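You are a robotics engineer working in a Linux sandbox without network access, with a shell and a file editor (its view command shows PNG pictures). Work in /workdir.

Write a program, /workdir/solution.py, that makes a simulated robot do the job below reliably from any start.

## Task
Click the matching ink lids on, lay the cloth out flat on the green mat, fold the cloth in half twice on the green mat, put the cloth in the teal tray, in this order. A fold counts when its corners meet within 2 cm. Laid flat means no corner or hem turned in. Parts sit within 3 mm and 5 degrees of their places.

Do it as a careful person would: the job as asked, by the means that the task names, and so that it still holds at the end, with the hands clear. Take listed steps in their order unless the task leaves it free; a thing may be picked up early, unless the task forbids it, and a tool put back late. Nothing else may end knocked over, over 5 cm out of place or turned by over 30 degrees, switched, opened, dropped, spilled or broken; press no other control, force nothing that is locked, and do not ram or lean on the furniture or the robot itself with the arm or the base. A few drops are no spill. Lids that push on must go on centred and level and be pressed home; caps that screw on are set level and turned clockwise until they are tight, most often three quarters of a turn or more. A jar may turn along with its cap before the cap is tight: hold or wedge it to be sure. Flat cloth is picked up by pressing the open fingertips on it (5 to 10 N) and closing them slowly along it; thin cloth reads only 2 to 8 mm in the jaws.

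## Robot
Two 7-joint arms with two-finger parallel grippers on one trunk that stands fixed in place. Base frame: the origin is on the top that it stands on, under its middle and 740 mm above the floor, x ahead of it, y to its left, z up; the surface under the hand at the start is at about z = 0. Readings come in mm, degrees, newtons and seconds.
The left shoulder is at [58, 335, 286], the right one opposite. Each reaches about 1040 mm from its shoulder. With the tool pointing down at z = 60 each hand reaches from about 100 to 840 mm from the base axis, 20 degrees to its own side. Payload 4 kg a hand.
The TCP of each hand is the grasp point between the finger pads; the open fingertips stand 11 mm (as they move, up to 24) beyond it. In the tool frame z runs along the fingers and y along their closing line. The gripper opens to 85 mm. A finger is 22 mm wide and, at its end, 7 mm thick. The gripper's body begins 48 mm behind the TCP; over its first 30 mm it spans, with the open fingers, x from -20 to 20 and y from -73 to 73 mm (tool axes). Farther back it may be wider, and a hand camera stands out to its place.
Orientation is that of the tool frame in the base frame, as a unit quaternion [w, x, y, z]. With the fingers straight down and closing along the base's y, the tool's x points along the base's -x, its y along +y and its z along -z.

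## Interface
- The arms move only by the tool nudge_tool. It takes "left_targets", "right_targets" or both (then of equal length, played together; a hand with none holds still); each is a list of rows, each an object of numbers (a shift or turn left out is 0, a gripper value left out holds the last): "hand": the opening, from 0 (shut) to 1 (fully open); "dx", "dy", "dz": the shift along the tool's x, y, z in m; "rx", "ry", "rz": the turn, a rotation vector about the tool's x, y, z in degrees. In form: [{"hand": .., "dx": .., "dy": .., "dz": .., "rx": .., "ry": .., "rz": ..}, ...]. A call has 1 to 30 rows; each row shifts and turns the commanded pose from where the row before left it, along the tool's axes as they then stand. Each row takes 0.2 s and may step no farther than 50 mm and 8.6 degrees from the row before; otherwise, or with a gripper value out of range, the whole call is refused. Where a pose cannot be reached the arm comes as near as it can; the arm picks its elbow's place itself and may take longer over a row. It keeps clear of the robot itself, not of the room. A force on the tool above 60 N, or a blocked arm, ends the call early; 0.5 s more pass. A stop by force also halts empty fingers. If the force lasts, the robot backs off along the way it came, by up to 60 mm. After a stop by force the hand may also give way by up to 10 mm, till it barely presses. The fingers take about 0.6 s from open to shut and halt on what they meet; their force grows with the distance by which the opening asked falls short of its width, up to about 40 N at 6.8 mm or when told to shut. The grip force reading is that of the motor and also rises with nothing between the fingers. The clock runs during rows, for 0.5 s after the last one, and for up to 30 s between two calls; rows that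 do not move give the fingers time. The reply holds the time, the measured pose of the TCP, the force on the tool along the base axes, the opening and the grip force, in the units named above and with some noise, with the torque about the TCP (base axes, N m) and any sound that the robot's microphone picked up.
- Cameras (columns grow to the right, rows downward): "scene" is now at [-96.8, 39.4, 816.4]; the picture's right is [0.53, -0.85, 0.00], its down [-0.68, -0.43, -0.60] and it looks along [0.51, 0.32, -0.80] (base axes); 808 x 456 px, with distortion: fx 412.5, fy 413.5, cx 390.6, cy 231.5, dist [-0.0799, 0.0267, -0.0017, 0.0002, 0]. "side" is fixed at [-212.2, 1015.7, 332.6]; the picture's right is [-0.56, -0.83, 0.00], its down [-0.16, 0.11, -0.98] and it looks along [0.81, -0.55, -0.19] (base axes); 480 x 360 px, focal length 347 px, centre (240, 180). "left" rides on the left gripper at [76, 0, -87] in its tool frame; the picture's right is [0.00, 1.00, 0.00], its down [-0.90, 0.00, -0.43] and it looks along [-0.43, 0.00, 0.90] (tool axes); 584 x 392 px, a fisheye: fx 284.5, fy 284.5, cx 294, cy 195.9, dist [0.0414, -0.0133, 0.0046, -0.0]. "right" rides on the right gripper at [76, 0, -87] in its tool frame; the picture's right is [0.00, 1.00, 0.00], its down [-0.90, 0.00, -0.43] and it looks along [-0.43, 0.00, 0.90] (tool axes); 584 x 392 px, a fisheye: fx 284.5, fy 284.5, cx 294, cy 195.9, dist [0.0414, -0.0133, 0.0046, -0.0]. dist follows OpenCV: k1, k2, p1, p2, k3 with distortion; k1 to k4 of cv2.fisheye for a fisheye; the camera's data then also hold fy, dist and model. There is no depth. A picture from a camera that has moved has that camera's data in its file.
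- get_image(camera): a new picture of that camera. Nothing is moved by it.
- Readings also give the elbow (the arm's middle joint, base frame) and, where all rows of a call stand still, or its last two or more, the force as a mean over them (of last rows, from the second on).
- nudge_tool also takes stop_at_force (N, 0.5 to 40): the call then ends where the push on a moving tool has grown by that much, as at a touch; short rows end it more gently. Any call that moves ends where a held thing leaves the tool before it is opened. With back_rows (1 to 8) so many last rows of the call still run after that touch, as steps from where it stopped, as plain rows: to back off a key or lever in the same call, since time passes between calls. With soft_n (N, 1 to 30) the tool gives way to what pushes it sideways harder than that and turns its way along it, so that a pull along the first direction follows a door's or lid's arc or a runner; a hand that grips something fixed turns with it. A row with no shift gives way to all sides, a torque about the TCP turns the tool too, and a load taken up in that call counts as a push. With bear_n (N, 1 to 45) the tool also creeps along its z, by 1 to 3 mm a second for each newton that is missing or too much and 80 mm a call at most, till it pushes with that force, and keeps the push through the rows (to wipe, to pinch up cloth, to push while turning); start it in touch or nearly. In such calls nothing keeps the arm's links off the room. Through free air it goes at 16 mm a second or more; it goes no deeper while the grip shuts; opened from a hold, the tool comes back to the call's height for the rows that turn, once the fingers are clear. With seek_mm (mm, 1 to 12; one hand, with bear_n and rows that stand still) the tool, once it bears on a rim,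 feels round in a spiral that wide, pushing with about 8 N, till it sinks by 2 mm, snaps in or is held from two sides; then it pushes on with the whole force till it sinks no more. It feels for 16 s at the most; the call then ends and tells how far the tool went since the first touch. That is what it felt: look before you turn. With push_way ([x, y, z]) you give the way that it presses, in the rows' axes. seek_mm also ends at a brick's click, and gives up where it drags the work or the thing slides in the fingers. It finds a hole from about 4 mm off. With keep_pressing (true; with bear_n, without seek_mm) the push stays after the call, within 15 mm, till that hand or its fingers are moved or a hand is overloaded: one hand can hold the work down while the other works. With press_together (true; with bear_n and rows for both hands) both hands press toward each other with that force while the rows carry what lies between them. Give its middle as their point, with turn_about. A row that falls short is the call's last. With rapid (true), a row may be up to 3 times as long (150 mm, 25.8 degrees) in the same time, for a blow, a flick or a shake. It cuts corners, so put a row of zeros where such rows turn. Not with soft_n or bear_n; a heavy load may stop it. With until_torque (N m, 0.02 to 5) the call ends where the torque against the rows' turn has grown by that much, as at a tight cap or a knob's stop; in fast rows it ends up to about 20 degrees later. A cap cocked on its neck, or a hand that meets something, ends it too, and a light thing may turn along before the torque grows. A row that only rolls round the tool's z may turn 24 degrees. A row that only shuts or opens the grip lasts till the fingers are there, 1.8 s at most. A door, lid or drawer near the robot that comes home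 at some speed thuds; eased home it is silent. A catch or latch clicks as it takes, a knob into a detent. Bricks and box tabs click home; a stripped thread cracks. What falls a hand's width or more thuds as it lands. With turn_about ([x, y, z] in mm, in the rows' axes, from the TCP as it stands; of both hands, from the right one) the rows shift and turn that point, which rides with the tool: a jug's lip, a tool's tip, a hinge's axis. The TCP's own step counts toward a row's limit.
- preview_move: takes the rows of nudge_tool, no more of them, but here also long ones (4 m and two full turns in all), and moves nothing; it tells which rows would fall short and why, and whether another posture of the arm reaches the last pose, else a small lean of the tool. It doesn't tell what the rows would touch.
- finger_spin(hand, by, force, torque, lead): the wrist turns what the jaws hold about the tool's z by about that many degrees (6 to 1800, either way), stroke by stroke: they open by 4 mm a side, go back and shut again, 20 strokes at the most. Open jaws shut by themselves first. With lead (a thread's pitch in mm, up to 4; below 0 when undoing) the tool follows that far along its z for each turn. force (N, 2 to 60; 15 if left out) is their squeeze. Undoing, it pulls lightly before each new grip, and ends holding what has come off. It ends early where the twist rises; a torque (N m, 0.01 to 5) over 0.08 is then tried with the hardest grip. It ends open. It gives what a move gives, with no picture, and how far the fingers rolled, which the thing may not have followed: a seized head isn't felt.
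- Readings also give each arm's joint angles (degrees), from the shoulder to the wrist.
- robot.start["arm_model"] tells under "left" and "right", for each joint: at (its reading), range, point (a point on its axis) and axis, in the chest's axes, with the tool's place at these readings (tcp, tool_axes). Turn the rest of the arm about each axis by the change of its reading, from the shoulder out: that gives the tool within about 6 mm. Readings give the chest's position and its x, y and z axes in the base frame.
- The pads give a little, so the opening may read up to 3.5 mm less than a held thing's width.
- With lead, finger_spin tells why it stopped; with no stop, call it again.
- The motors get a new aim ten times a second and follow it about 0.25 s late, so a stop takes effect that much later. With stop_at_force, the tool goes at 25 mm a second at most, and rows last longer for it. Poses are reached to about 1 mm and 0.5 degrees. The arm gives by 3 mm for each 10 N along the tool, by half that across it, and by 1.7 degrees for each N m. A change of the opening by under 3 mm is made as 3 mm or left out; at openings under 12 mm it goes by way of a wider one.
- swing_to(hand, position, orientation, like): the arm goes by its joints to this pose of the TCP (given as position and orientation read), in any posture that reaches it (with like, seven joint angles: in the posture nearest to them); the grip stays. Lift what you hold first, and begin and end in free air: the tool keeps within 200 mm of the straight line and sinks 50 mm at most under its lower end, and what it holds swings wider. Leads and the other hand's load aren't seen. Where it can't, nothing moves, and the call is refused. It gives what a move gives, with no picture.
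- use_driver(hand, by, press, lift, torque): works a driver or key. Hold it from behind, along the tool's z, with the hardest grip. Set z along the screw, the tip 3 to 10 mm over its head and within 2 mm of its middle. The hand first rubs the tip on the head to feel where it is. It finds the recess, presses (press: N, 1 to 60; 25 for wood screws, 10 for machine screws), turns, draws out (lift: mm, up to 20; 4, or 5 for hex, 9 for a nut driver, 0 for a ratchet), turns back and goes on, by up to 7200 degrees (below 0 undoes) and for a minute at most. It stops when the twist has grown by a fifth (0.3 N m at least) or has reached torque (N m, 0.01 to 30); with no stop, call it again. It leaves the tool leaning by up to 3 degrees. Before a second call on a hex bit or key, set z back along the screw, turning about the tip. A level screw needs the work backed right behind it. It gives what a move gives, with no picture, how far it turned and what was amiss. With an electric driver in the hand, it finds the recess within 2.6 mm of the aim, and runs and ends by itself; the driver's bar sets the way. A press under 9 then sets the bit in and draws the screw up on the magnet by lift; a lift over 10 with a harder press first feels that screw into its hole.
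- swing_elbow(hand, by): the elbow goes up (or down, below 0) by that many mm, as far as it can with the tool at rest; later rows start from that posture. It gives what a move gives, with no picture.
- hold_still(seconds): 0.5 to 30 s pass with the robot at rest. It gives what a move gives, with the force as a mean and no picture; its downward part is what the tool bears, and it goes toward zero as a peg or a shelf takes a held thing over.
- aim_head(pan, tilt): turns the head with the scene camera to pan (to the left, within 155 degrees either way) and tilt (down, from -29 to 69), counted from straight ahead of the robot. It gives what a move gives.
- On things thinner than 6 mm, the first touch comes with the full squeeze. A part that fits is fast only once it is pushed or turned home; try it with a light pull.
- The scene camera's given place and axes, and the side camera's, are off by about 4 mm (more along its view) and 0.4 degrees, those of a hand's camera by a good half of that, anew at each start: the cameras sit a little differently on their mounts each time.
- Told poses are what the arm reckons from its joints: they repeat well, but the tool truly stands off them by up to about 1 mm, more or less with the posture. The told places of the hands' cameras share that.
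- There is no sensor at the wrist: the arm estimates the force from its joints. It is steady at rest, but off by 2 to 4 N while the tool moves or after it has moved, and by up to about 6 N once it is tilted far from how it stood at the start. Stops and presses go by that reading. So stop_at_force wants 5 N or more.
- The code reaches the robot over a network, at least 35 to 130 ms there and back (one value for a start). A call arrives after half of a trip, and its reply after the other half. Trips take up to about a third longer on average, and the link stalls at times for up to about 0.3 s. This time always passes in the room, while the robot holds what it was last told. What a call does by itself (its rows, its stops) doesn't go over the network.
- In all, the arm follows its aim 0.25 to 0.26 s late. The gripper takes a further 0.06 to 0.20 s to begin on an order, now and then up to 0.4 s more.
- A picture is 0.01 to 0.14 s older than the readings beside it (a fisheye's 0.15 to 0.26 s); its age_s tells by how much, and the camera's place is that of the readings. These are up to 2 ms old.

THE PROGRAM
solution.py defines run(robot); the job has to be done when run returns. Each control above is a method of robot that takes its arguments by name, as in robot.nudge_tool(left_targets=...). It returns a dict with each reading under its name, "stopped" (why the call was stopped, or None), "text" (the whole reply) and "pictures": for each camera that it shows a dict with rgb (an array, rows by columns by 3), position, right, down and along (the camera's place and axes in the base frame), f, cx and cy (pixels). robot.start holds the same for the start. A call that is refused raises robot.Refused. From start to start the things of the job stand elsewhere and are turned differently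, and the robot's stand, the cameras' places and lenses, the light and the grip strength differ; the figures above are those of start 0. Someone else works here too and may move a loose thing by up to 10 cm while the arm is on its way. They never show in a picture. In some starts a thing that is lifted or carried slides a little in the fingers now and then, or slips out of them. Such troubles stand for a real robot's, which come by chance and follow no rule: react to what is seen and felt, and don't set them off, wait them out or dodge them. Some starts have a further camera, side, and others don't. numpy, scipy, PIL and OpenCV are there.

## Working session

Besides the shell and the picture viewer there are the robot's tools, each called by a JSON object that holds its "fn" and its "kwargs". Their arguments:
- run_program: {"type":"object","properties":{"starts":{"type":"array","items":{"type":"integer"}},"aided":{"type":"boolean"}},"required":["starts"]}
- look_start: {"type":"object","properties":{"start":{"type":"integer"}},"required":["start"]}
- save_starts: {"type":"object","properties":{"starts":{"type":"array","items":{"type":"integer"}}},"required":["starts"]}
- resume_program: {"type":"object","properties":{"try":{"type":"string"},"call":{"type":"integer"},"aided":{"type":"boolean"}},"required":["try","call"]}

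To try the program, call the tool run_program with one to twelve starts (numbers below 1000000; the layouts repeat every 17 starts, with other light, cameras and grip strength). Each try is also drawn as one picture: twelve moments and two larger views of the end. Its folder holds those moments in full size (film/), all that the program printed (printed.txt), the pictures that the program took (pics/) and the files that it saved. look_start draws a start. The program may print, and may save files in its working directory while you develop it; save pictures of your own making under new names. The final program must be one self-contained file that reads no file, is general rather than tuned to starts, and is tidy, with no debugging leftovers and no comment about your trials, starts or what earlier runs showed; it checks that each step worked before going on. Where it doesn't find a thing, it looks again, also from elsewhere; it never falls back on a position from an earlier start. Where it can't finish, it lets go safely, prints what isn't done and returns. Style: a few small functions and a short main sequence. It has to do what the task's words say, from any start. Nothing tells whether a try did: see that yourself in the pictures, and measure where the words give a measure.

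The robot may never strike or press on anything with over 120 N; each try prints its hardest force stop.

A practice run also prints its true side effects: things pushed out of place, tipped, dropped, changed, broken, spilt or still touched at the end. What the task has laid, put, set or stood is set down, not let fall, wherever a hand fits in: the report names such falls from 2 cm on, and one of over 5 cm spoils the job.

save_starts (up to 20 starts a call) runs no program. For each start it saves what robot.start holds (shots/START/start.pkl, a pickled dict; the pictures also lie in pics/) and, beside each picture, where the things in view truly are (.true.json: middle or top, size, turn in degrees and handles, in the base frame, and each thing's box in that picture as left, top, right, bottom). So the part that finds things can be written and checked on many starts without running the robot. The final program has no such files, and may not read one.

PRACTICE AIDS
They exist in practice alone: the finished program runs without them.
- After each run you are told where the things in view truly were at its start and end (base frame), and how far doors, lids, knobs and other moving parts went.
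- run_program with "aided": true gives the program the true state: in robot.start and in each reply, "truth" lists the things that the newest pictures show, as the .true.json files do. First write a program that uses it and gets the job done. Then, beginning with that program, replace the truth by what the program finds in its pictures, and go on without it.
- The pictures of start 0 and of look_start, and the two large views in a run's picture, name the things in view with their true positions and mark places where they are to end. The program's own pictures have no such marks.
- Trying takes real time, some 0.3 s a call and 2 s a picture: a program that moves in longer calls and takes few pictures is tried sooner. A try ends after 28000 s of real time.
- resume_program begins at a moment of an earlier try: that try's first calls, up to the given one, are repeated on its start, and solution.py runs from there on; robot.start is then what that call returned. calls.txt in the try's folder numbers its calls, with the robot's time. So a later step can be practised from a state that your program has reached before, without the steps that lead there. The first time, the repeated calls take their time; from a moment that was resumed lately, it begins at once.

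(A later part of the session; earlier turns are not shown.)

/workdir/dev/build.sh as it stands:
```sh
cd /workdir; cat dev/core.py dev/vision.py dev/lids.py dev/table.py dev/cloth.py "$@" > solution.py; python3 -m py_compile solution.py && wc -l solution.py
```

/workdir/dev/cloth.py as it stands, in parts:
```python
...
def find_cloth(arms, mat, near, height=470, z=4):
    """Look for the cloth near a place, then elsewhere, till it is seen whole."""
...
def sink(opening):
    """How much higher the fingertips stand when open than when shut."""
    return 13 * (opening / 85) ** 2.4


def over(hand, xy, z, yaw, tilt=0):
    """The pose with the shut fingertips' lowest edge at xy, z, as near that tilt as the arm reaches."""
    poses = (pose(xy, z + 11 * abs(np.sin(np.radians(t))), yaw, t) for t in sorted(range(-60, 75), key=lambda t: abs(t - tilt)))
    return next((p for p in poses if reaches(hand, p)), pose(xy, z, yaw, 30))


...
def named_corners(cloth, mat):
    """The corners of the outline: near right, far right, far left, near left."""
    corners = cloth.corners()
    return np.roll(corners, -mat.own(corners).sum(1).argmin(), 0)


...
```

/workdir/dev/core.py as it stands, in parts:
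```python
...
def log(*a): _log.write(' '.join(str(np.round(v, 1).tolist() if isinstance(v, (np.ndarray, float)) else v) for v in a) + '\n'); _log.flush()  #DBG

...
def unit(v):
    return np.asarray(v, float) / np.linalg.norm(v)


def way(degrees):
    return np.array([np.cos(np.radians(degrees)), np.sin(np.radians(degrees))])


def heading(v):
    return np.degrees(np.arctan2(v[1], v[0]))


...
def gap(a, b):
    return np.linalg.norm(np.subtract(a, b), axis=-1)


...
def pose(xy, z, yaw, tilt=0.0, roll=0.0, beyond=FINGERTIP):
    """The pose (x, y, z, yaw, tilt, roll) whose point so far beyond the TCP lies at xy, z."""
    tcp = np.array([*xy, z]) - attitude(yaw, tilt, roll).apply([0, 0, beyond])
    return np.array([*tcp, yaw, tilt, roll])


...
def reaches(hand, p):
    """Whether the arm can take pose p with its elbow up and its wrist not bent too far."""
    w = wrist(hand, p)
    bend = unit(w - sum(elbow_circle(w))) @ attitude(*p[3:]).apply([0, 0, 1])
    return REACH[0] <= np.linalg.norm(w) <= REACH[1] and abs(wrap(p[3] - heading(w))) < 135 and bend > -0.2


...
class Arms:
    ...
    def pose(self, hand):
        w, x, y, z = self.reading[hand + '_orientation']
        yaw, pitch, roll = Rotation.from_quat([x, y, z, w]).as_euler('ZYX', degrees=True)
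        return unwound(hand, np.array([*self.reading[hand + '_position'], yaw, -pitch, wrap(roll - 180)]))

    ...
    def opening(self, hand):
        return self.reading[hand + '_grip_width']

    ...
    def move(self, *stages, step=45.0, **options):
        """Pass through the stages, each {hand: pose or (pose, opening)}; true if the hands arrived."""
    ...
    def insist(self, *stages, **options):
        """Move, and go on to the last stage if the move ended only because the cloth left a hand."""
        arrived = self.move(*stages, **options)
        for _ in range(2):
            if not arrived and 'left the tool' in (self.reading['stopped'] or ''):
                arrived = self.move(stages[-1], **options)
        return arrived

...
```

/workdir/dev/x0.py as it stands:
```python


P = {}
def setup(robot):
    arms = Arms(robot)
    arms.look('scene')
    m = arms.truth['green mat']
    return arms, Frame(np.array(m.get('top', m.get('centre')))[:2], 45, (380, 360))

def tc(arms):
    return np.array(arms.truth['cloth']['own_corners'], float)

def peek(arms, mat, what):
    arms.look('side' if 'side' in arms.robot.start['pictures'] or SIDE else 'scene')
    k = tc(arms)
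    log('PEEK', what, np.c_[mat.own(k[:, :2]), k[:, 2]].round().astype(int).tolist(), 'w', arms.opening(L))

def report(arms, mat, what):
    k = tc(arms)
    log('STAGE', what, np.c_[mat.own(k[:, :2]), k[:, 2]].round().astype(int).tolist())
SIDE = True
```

```bash
cd /workdir; python3 dev/seq.py 300 044; grep -v picture runs/044_start5/log.txt | cut -c1-260 | tail -24
```

```text
GRIP [(2.3, (38.0)), (6.9, (5.0))]
NOTE [-2.0, 4.4, 4.4] [-0.5, -1.9, 3.2]
PEEK hang [[119, -6, 29], [-146, 7, 51], [-144, 6, 44], [128, 22, 65]] w 2.0
PEEK turned [[-4, 115, 23], [-24, -154, 62], [-21, -147, 52], [-33, 127, 59]] w 2.3
PEEK down [[-22, 125, 3], [-35, -148, 4], [-39, -142, 3], [-81, 133, 3]] w 2.3
STAGE STRIP [[-22, 124, 3], [-36, -149, 4], [-39, -142, 3], [-81, 133, 3]]
PEEK strip [[-22, 124, 3], [-36, -149, 4], [-39, -142, 3], [-81, 133, 3]] w 85.1
[2] t=99.0 l n=1 p=[631.4, 456.2, 371.2, 45.2, 9.9, -0.0] F=[-0.2, 4.2, -1.0] w=84.8 gf=0.0 r n=1 p=[329.6, -198.9, 246.0, 20.1, -0.1, -0.5] F=[0.6, -1.0, -2.0] w=84.8 gf=0.0 
   cloth [-8.7, -5.1] 101 True [[-140.0, -161.2], [129.4, -163.3], [127.3, 150.6], [-148.5, 148.5]]
[4] t=103.5 r n=17 p=[584.5, 399.2, 71.8, 45.1, 38.0, -0.1] F=[-0.1, 0.2, -2.1] w=50.2 gf=0.1 l n=17 p=[757.6, 573.5, 72.2, 44.9, 6.1, 0.1] F=[0.4, 4.2, -1.5] w=50.2 gf=0.1 
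[5] t=104.7 r n=3 p=[585.4, 400.1, 26.5, 44.9, 38.4, 0.2] F=[1.1, -1.1, 6.5] w=50.2 gf=0.5 l n=3 p=[759.1, 574.3, 25.6, 45.0, 5.4, 0.1] F=[-2.3, 3.9, 5.2] w=50.2 gf=0.4 
[6] t=114.1 r n=9 p=[585.6, 400.3, 28.6, 45.1, 38.0, -0.1] F=[-0.5, -1.9, 3.2] w=2.3 gf=43.7 l n=9 p=[759.1, 574.7, 28.6, 45.2, 5.5, 0.1] F=[-2.0, 4.4, 4.4] w=6.9 gf=5.6 
GRIP [(2.3, np.float64(38.0)), (6.9, np.float64(5.0))]
NOTE [-2.0, 4.4, 4.4] [-0.5, -1.9, 3.2]
[7] t=116.5 r n=8 p=[584.2, 397.9, 210.6, 45.2, 41.8, -0.3] F=[1.8, -1.3, -1.1] w=2.3 gf=44.2 l n=8 p=[756.0, 571.5, 212.0, 45.3, 11.9, 0.1] F=[0.0, 0.3, 0.2] w=2.0 gf=43.7 
PEEK hang [[119, -6, 29], [-146, 7, 51], [-144, 6, 44], [128, 22, 65]] w 2.0
[9] t=121.3 r n=20 p=[734.5, 391.7, 202.1, 135.9, 1.4, -63.0] F=[-0.5, -2.0, -5.2] w=2.0 gf=43.7 l n=20 p=[584.0, 572.6, 209.9, 134.9, -0.0, -0.3] F=[-0.3, 0.7, -0.9] w=2.3 gf=43.9 
PEEK turned [[-4, 115, 23], [-24, -154, 62], [-21, -147, 52], [-33, 127, 59]] w 2.3
[11] t=124.8 r n=14 p=[643.0, 300.5, 32.5, 135.2, 0.9, -27.8] F=[-0.2, 2.3, -0.1] w=2.0 gf=44.2 l n=14 p=[485.6, 474.1, 32.4, 134.8, 0.0, -0.4] F=[1.5, 1.1, 0.7] w=2.3 gf=44.3 
PEEK down [[-22, 125, 3], [-35, -148, 4], [-39, -142, 3], [-81, 133, 3]] w 2.3
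[13] t=126.2 r n=1 p=[642.4, 300.1, 35.3, 135.2, 0.9, -27.8] F=[0.6, 0.0, -2.7] w=30.0 gf=0.1 l n=1 p=[485.0, 474.0, 29.6, 134.8, 0.0, -0.4] F=[-0.7, 0.8, 3.5] w=30.4 gf=0.1 
[14] t=127.5 r n=4 p=[599.1, 256.5, 158.2, 135.1, 0.8, -18.7] F=[-0.2, -0.8, -2.2] w=30.0 gf=0.0 l n=4 p=[438.8, 428.2, 152.7, 134.8, -0.0, -0.5] F=[1.0, 1.8, -0.6] w=30.4 gf=0.0 
[15] t=131.3 l n=15 p=[568.3, 392.5, 301.3, 44.8, 10.2, 0.0] F=[-1.8, 1.4, -0.2] w=85.1 gf=0.1 r n=15 p=[330.0, -199.0, 245.8, 19.8, -0.0, -0.2] F=[0.7, -0.3, -0.6] w=85.1 gf=0.0 
   cloth [-97.4, -1.9] 47 True [[-161.1, -149.6], [-31.7, -141.1], [-20.0, 127.3], [-178.0, 122.0]]
STAGE STRIP [[-22, 124, 3], [-36, -149, 4], [-39, -142, 3], [-81, 133, 3]]
PEEK strip [[-22, 124, 3], [-36, -149, 4], [-39, -142, 3], [-81, 133, 3]] w 85.1
```

View /tmp/a.png

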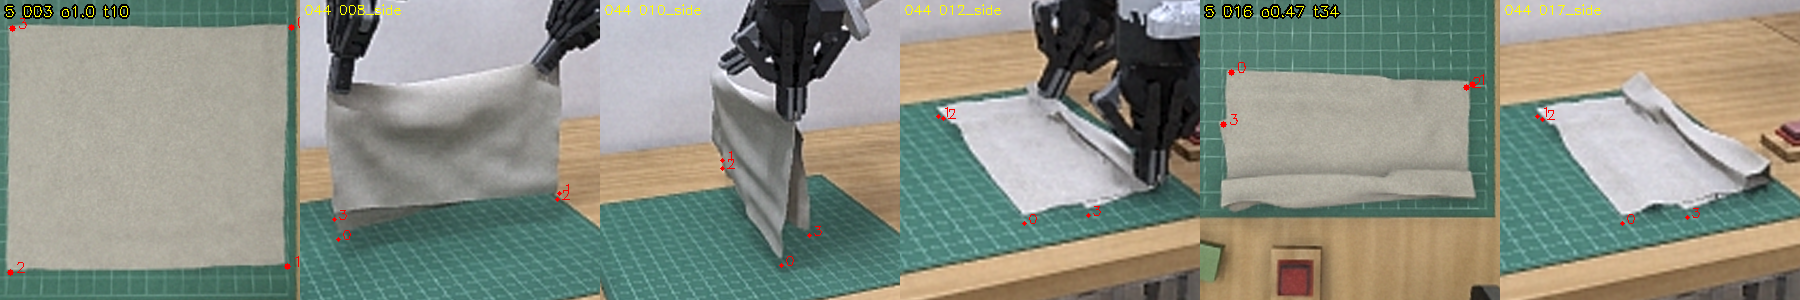

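```bash
cd /workdir; cat > dev/x7.py <<'E'

class Hook:
    """A grip across a hem: the inner finger stands on the cloth, the outer one pushes the hem up against it."""

    def __init__(self, hand, hem, out, yaw, bite=40, below=2, layers=1):
        self.hand, self.out, self.yaw, self.bite, self.below, self.thick = hand, out, yaw, bite, below, 1.7 * layers
        self.spot = hem - bite * out
        self.tilt = over(hand, self.spot + 25 * out, -10, yaw)[4]

    def closing(self, z, opening):
        roll = min(np.degrees(self.thick / (opening + 7)), 6)
        return self.at(self.spot + opening / 2 * self.out, self.below + self.thick / 2 + z, roll, opening, self.tilt)

    def at(self, xy, z, roll, opening=0, tilt=None):
        """The goal with the middle of the fingertips at xy, z; roll lowers the outer finger."""
        for tilt in [tilt] if tilt is not None else sorted(range(-60, 75), key=lambda t: abs(t - self.tilt)):
            p = pose(xy, z - sink(opening) + 11 * abs(np.sin(np.radians(tilt))), self.yaw, tilt, roll * np.sign(self.out @ way(self.yaw - 90)))
            if reaches(self.hand, p):
                break
        return p, opening if opening > 12 else 0


def hook(arms, hooks, press):
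    at = lambda z, share=1: {h.hand: h.closing(z, share * (h.bite + 9)) for h in hooks}
    arms.move(at(110), at(50))
    arms.move(at(14), at(-press), step=25)
    log('NOTE', [arms.reading[h.hand + '_force'] for h in hooks])
    arms.move(*(at(-press, share) for share in np.linspace(0.9, 0, 10)))
    log('GRIP', [(arms.opening(h.hand), h.tilt) for h in hooks], [arms.reading[h.hand + '_force'] for h in hooks])


def turn_page(arms, mat, hooks, goals, top, rise, roll, short, brush):
    ends = [goal + (h.bite + short) * h.out for h, goal in zip(hooks, goals)]
    arc = lambda t: {h.hand: h.at(h.spot + (end - h.spot) * (1 - np.cos(t)) / 2, top + rise * gap(end, h.spot) / 2 * np.sin(t), -roll * t / np.pi)
                     for h, end in zip(hooks, ends)}
    arms.move(*map(arc, np.linspace(0, np.pi, 17)[1:9]))
    peek(arms, mat, 'top')
    arms.move(*map(arc, np.linspace(0, np.pi, 17)[9:]))
    peek(arms, mat, 'end')
    at = lambda on, z, opening: {h.hand: h.at(end - on * h.out, z, -roll, opening) for h, end in zip(hooks, ends)}
    lift = 14 * np.sin(np.radians(roll))
    arms.insist(at(12, top + lift, 26))
    peek(arms, mat, 'open')
    arms.move(at(hooks[0].bite + 25, brush + lift, 26), step=8)
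    arms.move(at(hooks[0].bite + 35, 90, 26))


def fold_first(arms, mat, cloth):
    c = named_corners(cloth, mat)
    along = unit(c[1] + c[2] - c[0] - c[3])
    right = way(heading(along) - 90)
    hooks = [Hook(R, c[0] + 18 * along, right, heading(along)), Hook(L, c[1] - 13 * along, right, heading(along))]
    hook(arms, hooks, 2.5)
    turn_page(arms, mat, hooks, [c[3] + 18 * along, c[2] - 13 * along], 14, 0.75, 0, 4, 14)


def run(robot):
    arms, mat = setup(robot)
    cloth = find_cloth(arms, mat, mat.middle)
    fold_first(arms, mat, cloth)
    strip = find_cloth(arms, mat, mat.at(-10, 70), 400, 6)
    report(arms, mat, 'STRIP')
    peek(arms, mat, 'strip')
E
bash dev/build.sh dev/x0.py dev/x7.py
```

```text
1082 solution.py
```

{"fn": "resume_program", "kwargs": {"try": "038_start5", "call": 40, "aided": true}}

```text
start 5: the program ran to its end; ended at 124 s after 18 calls; force stops 0; side effects: none; picture: runs/045_start5/film.png
truly, at the start (base frame, mm): ink pad block middle [419.0, 309.0, 13.0], turned -136.0 degrees; red ink pad lid middle [306.0, 335.0, 8.0], turned 18.0 degrees; green ink pad lid middle [405.0, 440.0, 8.0], turned -148.0 degrees; blue ink pad lid middle [335.0, 404.0, 8.0], turned 142.0 degrees; cloth middle [570.0, 156.0, 17.0], its own corners [[628.0, 110.0, 1.0], [542.0, 54.0, 1.0], [456.0, 177.0, 9.0], [624.0, 246.0, 3.0]], 33% lying open; green mat top [677.0, 500.0, 2.0], turned -135.0 degrees; cloth tray top [885.0, 737.0, 4.0], turned -135.0 degrees
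truly, at the end (base frame, mm): ink pad block middle [419.0, 309.0, 13.0], turned -136.0 degrees; red ink pad lid middle [306.0, 335.0, 8.0], turned 18.0 degrees; green ink pad lid middle [405.0, 440.0, 8.0], turned -148.0 degrees; blue ink pad lid middle [335.0, 404.0, 8.0], turned 142.0 degrees; cloth middle [607.0, 550.0, 5.0], its own corners [[630.0, 707.0, 14.0], [467.0, 512.0, 18.0], [469.0, 496.0, 3.0], [666.0, 690.0, 4.0]], 55% lying open; green mat top [677.0, 500.0, 2.0], turned -135.0 degrees; cloth tray top [885.0, 737.0, 4.0], turned -135.0 degrees
```

```bash
cd /workdir; python3 dev/seq.py 360 045
```

```text
NOTE [[-0.5, -1.8, 3.4], [-2.0, 0.9, 4.4]]
GRIP [(2.0, (34.0)), (3.3, (22.0))] [[3.1, -2.6, 3.0], [3.9, -0.9, 6.8]]
PEEK top [[107, -8, 79], [-133, -8, 83], [-150, 144, 3], [127, 141, 4]] w 2.6
PEEK end [[105, 105, 4], [-122, 101, 5], [-150, 144, 3], [127, 142, 4]] w 2.6
PEEK open [[110, 106, 11], [-139, 100, 6], [-150, 144, 3], [127, 142, 4]] w 26.1
STAGE STRIP [[113, 180, 14], [-140, 157, 18], [-150, 144, 3], [127, 142, 4]]
PEEK strip [[113, 180, 14], [-140, 157, 18], [-150, 144, 3], [127, 142, 4]] w 85.1
```

View /tmp/a.png

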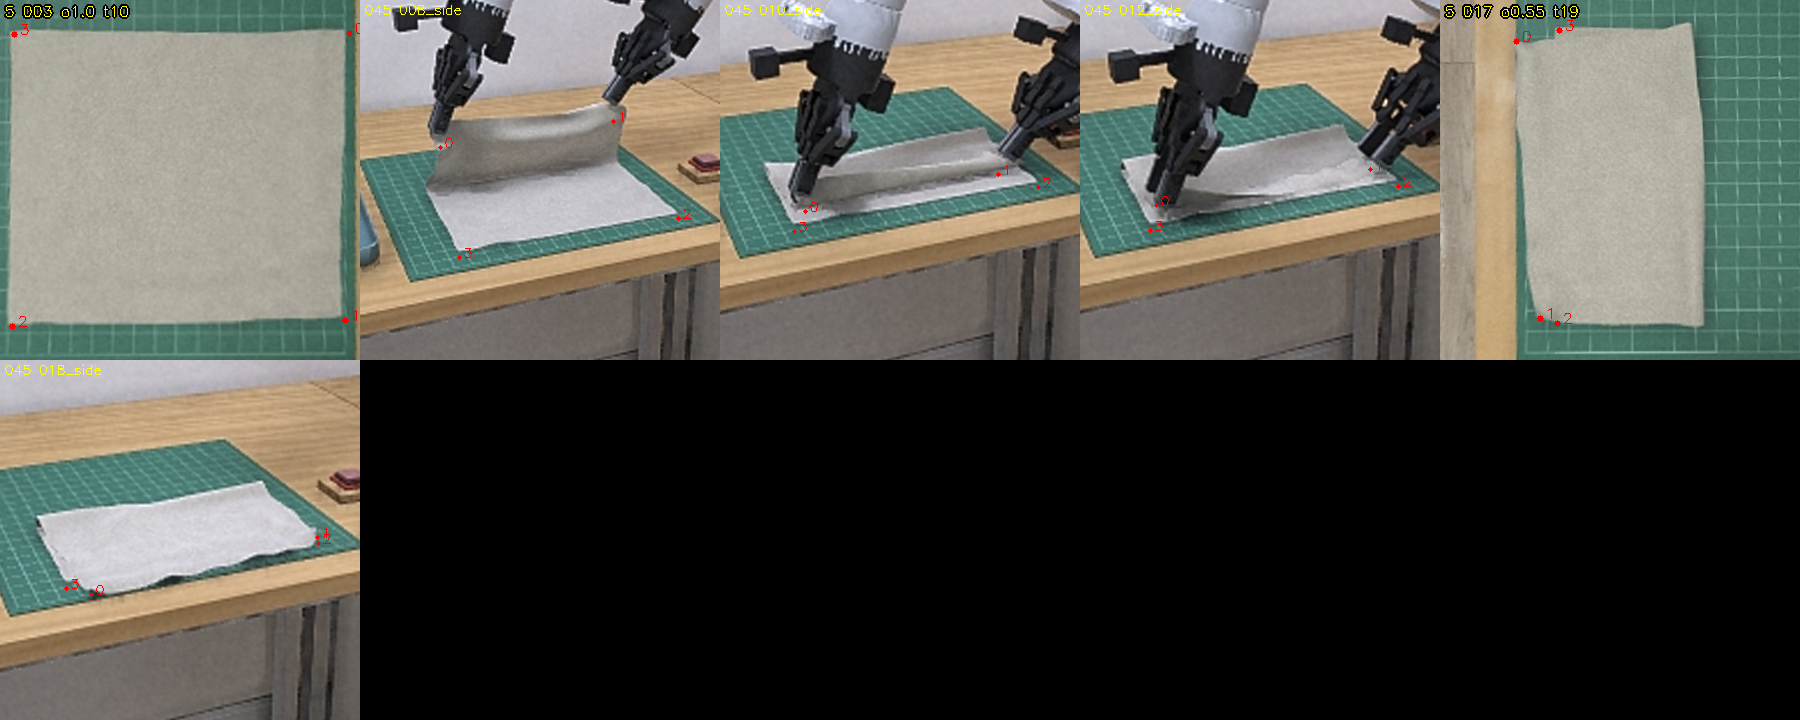

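```bash
cd /workdir; ls; ls dev; wc -l dev/*.py; cat dev/core.py
```

```text
__pycache__
dev
pics
runs
shots
solution.py
start0
build.sh
cloth.py
cloth_037.py
colstat.py
core.py
crop.py
e1.py
e2.py
e3.py
e4.py
e5.py
e6.py
e7.py
e8.py
e8b.py
e9.py
fake.py
geo.py
grid.py
hand.py
last.sh
lastlooks.sh
lib.py
lids.py
load.py
m1.py
padgeo.py
seq.py
sheet.py
showmask.py
story.py
table.py
tlid.py
tmask.py
top.py
trim.py
ttable.py
vision.py
x0.py
x1.py
x2.py
x3.py
x4.py
x5.py
x6.py
x7.py
zoom.py
   376 dev/cloth.py
   273 dev/cloth_037.py
    28 dev/colstat.py
   205 dev/core.py
    17 dev/crop.py
    19 dev/e1.py
    41 dev/e2.py
    34 dev/e3.py
    43 dev/e4.py
    13 dev/e5.py
    35 dev/e6.py
    37 dev/e7.py
    36 dev/e8.py
    36 dev/e8b.py
    26 dev/e9.py
    31 dev/fake.py
    19 dev/geo.py
    24 dev/grid.py
   141 dev/hand.py
   135 dev/lib.py
   233 dev/lids.py
     4 dev/load.py
    25 dev/m1.py
    22 dev/padgeo.py
    23 dev/seq.py
    19 dev/sheet.py
    22 dev/showmask.py
    20 dev/story.py
    97 dev/table.py
    30 dev/tlid.py
    12 dev/tmask.py
    33 dev/top.py
    11 dev/trim.py
    29 dev/ttable.py
    87 dev/vision.py
    21 dev/x0.py
    39 dev/x1.py
    49 dev/x2.py
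    42 dev/x3.py
    16 dev/x4.py
    54 dev/x5.py
    43 dev/x6.py
    63 dev/x7.py
    19 dev/zoom.py
  2582 total
import pickle  #DBG
import time  #DBG
from itertools import combinations, product

import cv2
import numpy as np
from scipy import ndimage, optimize
from scipy.spatial.transform import Rotation

_log = open('log.txt', 'w')  #DBG
def log(*a): _log.write(' '.join(str(np.round(v, 1).tolist() if isinstance(v, (np.ndarray, float)) else v) for v in a) + '\n'); _log.flush()  #DBG

L, R = 'left', 'right'
SHOULDER = {L: np.array([58., 335., 286.]), R: np.array([58., -335., 286.])}
WRIST_BACK = 310            # from the TCP to the wrist, mm
UPPER_ARM, FOREARM = 420, 314
REACH = (256, 720)          # usable distance of the wrist from the shoulder, mm
FINGERTIP = 24              # how far the shut fingertips stand beyond the TCP, mm


class Trouble(Exception):
    """A step did not go as it should."""


# ---------------------------------------------------------------- geometry

def unit(v):
    return np.asarray(v, float) / np.linalg.norm(v)


def way(degrees):
    return np.array([np.cos(np.radians(degrees)), np.sin(np.radians(degrees))])


def heading(v):
    return np.degrees(np.arctan2(v[1], v[0]))


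def wrap(angle, period=360):
    return (angle + period / 2) % period - period / 2


def gap(a, b):
    return np.linalg.norm(np.subtract(a, b), axis=-1)


def attitude(yaw, tilt, roll=0.0):
    """Fingers down with the camera on the side yaw; tilt leans the fingertips to that side, roll to its left."""
    return Rotation.from_euler('ZYX', [yaw, -tilt, 180 + roll], degrees=True)


def pose(xy, z, yaw, tilt=0.0, roll=0.0, beyond=FINGERTIP):
    """The pose (x, y, z, yaw, tilt, roll) whose point so far beyond the TCP lies at xy, z."""
    tcp = np.array([*xy, z]) - attitude(yaw, tilt, roll).apply([0, 0, beyond])
    return np.array([*tcp, yaw, tilt, roll])


def wrist(hand, p):
    """Where the wrist is in pose p, seen from the shoulder."""
    return p[:3] - attitude(*p[3:]).apply([0, 0, WRIST_BACK]) - SHOULDER[hand]


def elbow_circle(w):
    """The middle of the circle on which the elbow lies for a wrist at w, and the way to its top."""
    along = (w @ w + UPPER_ARM ** 2 - FOREARM ** 2) / (2 * w @ w) * w
    return along, unit([0, 0, 1] - w[2] * w / (w @ w)) * np.sqrt(max(UPPER_ARM ** 2 - along @ along, 1))


def reaches(hand, p):
    """Whether the arm can take pose p with its elbow up and its wrist not bent too far."""
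    w = wrist(hand, p)
    bend = unit(w - sum(elbow_circle(w))) @ attitude(*p[3:]).apply([0, 0, 1])
    return REACH[0] <= np.linalg.norm(w) <= REACH[1] and abs(wrap(p[3] - heading(w))) < 135 and bend > -0.2


def unwound(hand, p):
    """The same pose, its yaw counted so that the last joint stays within its range."""
    outward = heading(wrist(hand, p))
    return np.array([*p[:3], outward + wrap(p[3] - outward), *p[4:]])


def kept_in_reach(hand, p):
    """Pose p, shifted level towards or away from the shoulder if the arm can't get there."""
    w = wrist(hand, p)
    span = np.clip(np.linalg.norm(w), REACH[0] - 2, REACH[1] + 6)
    level = unit(w[:2]) * np.sqrt(max(span ** 2 - w[2] ** 2, 1))
    return p + np.r_[level - w[:2], 0, 0, 0, 0]


def row(a, b, opening):
    """The row of nudge_tool that leads from pose a to pose b."""
    back = attitude(*a[3:]).inv()
    values = [*back.apply((b - a)[:3]) / 1000, *(back * attitude(*b[3:])).as_rotvec(degrees=True)]
    step = dict(zip(('dx', 'dy', 'dz', 'rx', 'ry', 'rz'), map(float, values)))
    return step if opening is None else {**step, 'hand': float(opening) / 85}


# ---------------------------------------------------------------- the arms

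class Arms:
    """The robot, with the poses that its hands were last told to take."""

    def __init__(self, robot):
        self.robot = robot
        self.reading = robot.start
        self.aim = {hand: self.pose(hand) for hand in SHOULDER}
        self.heard = ''
        self.n = 0  #DBG
        self.truth = {t['name']: t for t in robot.start.get('truth', [])}  #DBG
        self.rng = np.random.default_rng(int(abs(robot.start['left_position'][0] * 1000 + robot.start['right_position'][2] * 10 + robot.start['left_position'][1] * 77)))  #DBG

    def pose(self, hand):
        w, x, y, z = self.reading[hand + '_orientation']
        yaw, pitch, roll = Rotation.from_quat([x, y, z, w]).as_euler('ZYX', degrees=True)
        return unwound(hand, np.array([*self.reading[hand + '_position'], yaw, -pitch, wrap(roll - 180)]))

    def tip(self, hand):
        p = self.pose(hand)
        return p[:3] + attitude(*p[3:]).apply([0, 0, FINGERTIP])

    def opening(self, hand):
        return self.reading[hand + '_grip_width']

    def look(self, camera):
        reply = self.robot.get_image(camera=camera)  #DBG
        self.n += 1  #DBG
        self.truth.update({t['name']: t for t in reply.get('truth', [])})  #DBG
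        c = self.truth.get('cloth', {})  #DBG
        log(f'[{self.n}] picture {camera}', c.get('own_corners'), c.get('lies_open'), c.get('top_z'))  #DBG
        pickle.dump((reply['pictures'][camera], self.truth, {k: v for k, v in self.reading.items() if k not in ('pictures', 'truth', 'arm_model')}), open(f'look{self.n:03d}_{camera}.pkl', 'wb'))  #DBG
        return reply['pictures'][camera]  #DBG
        return self.robot.get_image(camera=camera)['pictures'][camera]

    def nudge(self, rows, **options):
        self.reading = self.robot.nudge_tool(**{hand + '_targets': rows[hand] for hand in rows}, **options)
        self.heard += ''.join(line for line in self.reading['text'].splitlines() if line.startswith('heard'))
        self.n += 1  #DBG
        r = self.reading  #DBG
        log(f"[{self.n}] t={r['time_s']}", *[f"{h[0]} n={len(rows[h])} p={np.round(self.pose(h), 1).tolist()} F={r[h + '_force']} w={r[h + '_grip_width']} gf={r[h + '_finger_force']}" for h in rows], [l[:170] for l in r['text'].split('\n') if not l.startswith(('left_', 'right_', 'left joints', 'right joints', 'time_s', 'chest', 'head'))] or '')  #DBG

    def move(self, *stages, step=45.0, **options):
        """Pass through the stages, each {hand: pose or (pose, opening)}; true if the hands arrived."""
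        rows = {hand: [] for hand in stages[0]}
        for stage in stages:
            goals = {hand: goal if isinstance(goal, tuple) else (goal, None) for hand, goal in stage.items()}
            for poses in self._path({hand: unwound(hand, p) for hand, (p, _) in goals.items()}, step):
                for hand, p in poses.items():
                    rows[hand].append(row(self.aim[hand], p, goals[hand][1]))
                    self.aim[hand] = p
        for first in range(0, len(rows[hand]), 30):
            self.nudge({hand: rows[hand][first:first + 30] for hand in rows}, **options)
            if self.reading['stopped']:
                break
        astray = [hand for hand in rows if self.reading['stopped'] or self._astray(hand)]
        for hand in astray:
            log('   resync', hand, self.pose(hand) - self.aim[hand])  #DBG
            self.aim[hand] = self.pose(hand)
        return not astray

    def go(self, hand, *goals, **options):
        return self.move(*({hand: goal} for goal in goals), **options)

    def halted(self, *stages, **options):
        """Move; true if something stopped the move."""
        self.move(*stages, **options)
        return bool(self.reading['stopped'])

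    def insist(self, *stages, **options):
        """Move, and go on to the last stage if the move ended only because the cloth left a hand."""
        arrived = self.move(*stages, **options)
        for _ in range(2):
            if not arrived and 'left the tool' in (self.reading['stopped'] or ''):
                arrived = self.move(stages[-1], **options)
        return arrived

    def ease(self, hand):
        """Take the push off a hand that bears on something, leaving it where it is."""
        push = max(self.reading[hand + '_force'][2] - 3, 0)
        self.aim[hand] = self.pose(hand) - [0, 0, 0.3 * push, 0, 0, 0]
        self.go(hand, self.pose(hand))
        self.aim[hand] = self.pose(hand)

    def raise_elbows(self):
        """Bring back up an elbow that has swung out sideways, where it could meet the room."""
        for hand in SHOULDER:
            middle, top = elbow_circle(wrist(hand, self.pose(hand)))
            elbow = self.reading[hand + '_elbow'] - SHOULDER[hand] - middle
            if unit(elbow) @ unit(top) < 0.9:
                self.reading = self.robot.swing_elbow(hand=hand, by=float(max(top[2] - elbow[2], 10)))
                self.n += 1  #DBG
                log(f'[{self.n}] ELBOW', hand, elbow, top, self.reading[hand + '_elbow'] - SHOULDER[hand] - middle, self.reading[hand + '_joint angles'], self.reading['text'][-300:].replace('\n', ' '))  #DBG

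    def _astray(self, hand):
        give = 3 + 0.5 * np.linalg.norm(self.reading[hand + '_force'])
        return np.abs(self.pose(hand) - self.aim[hand]).max() > give

    def _path(self, goals, step):
        """Evenly spaced poses from the present aims to the goals, none too far from the one before."""
        for count in range(1, 400):
            path = [{hand: kept_in_reach(hand, self.aim[hand] + (goal - self.aim[hand]) * t)
                     for hand, goal in goals.items()} for t in np.linspace(0, 1, count + 1)[1:]]
            moves = np.diff([[self.aim[hand] for hand in goals]] + [list(p.values()) for p in path], axis=0)
            if np.linalg.norm(moves[..., :3], axis=-1).max() <= step and np.linalg.norm(moves[..., 3:], axis=-1).max() <= 8:
                return path
        raise Trouble('no way to that pose')
```

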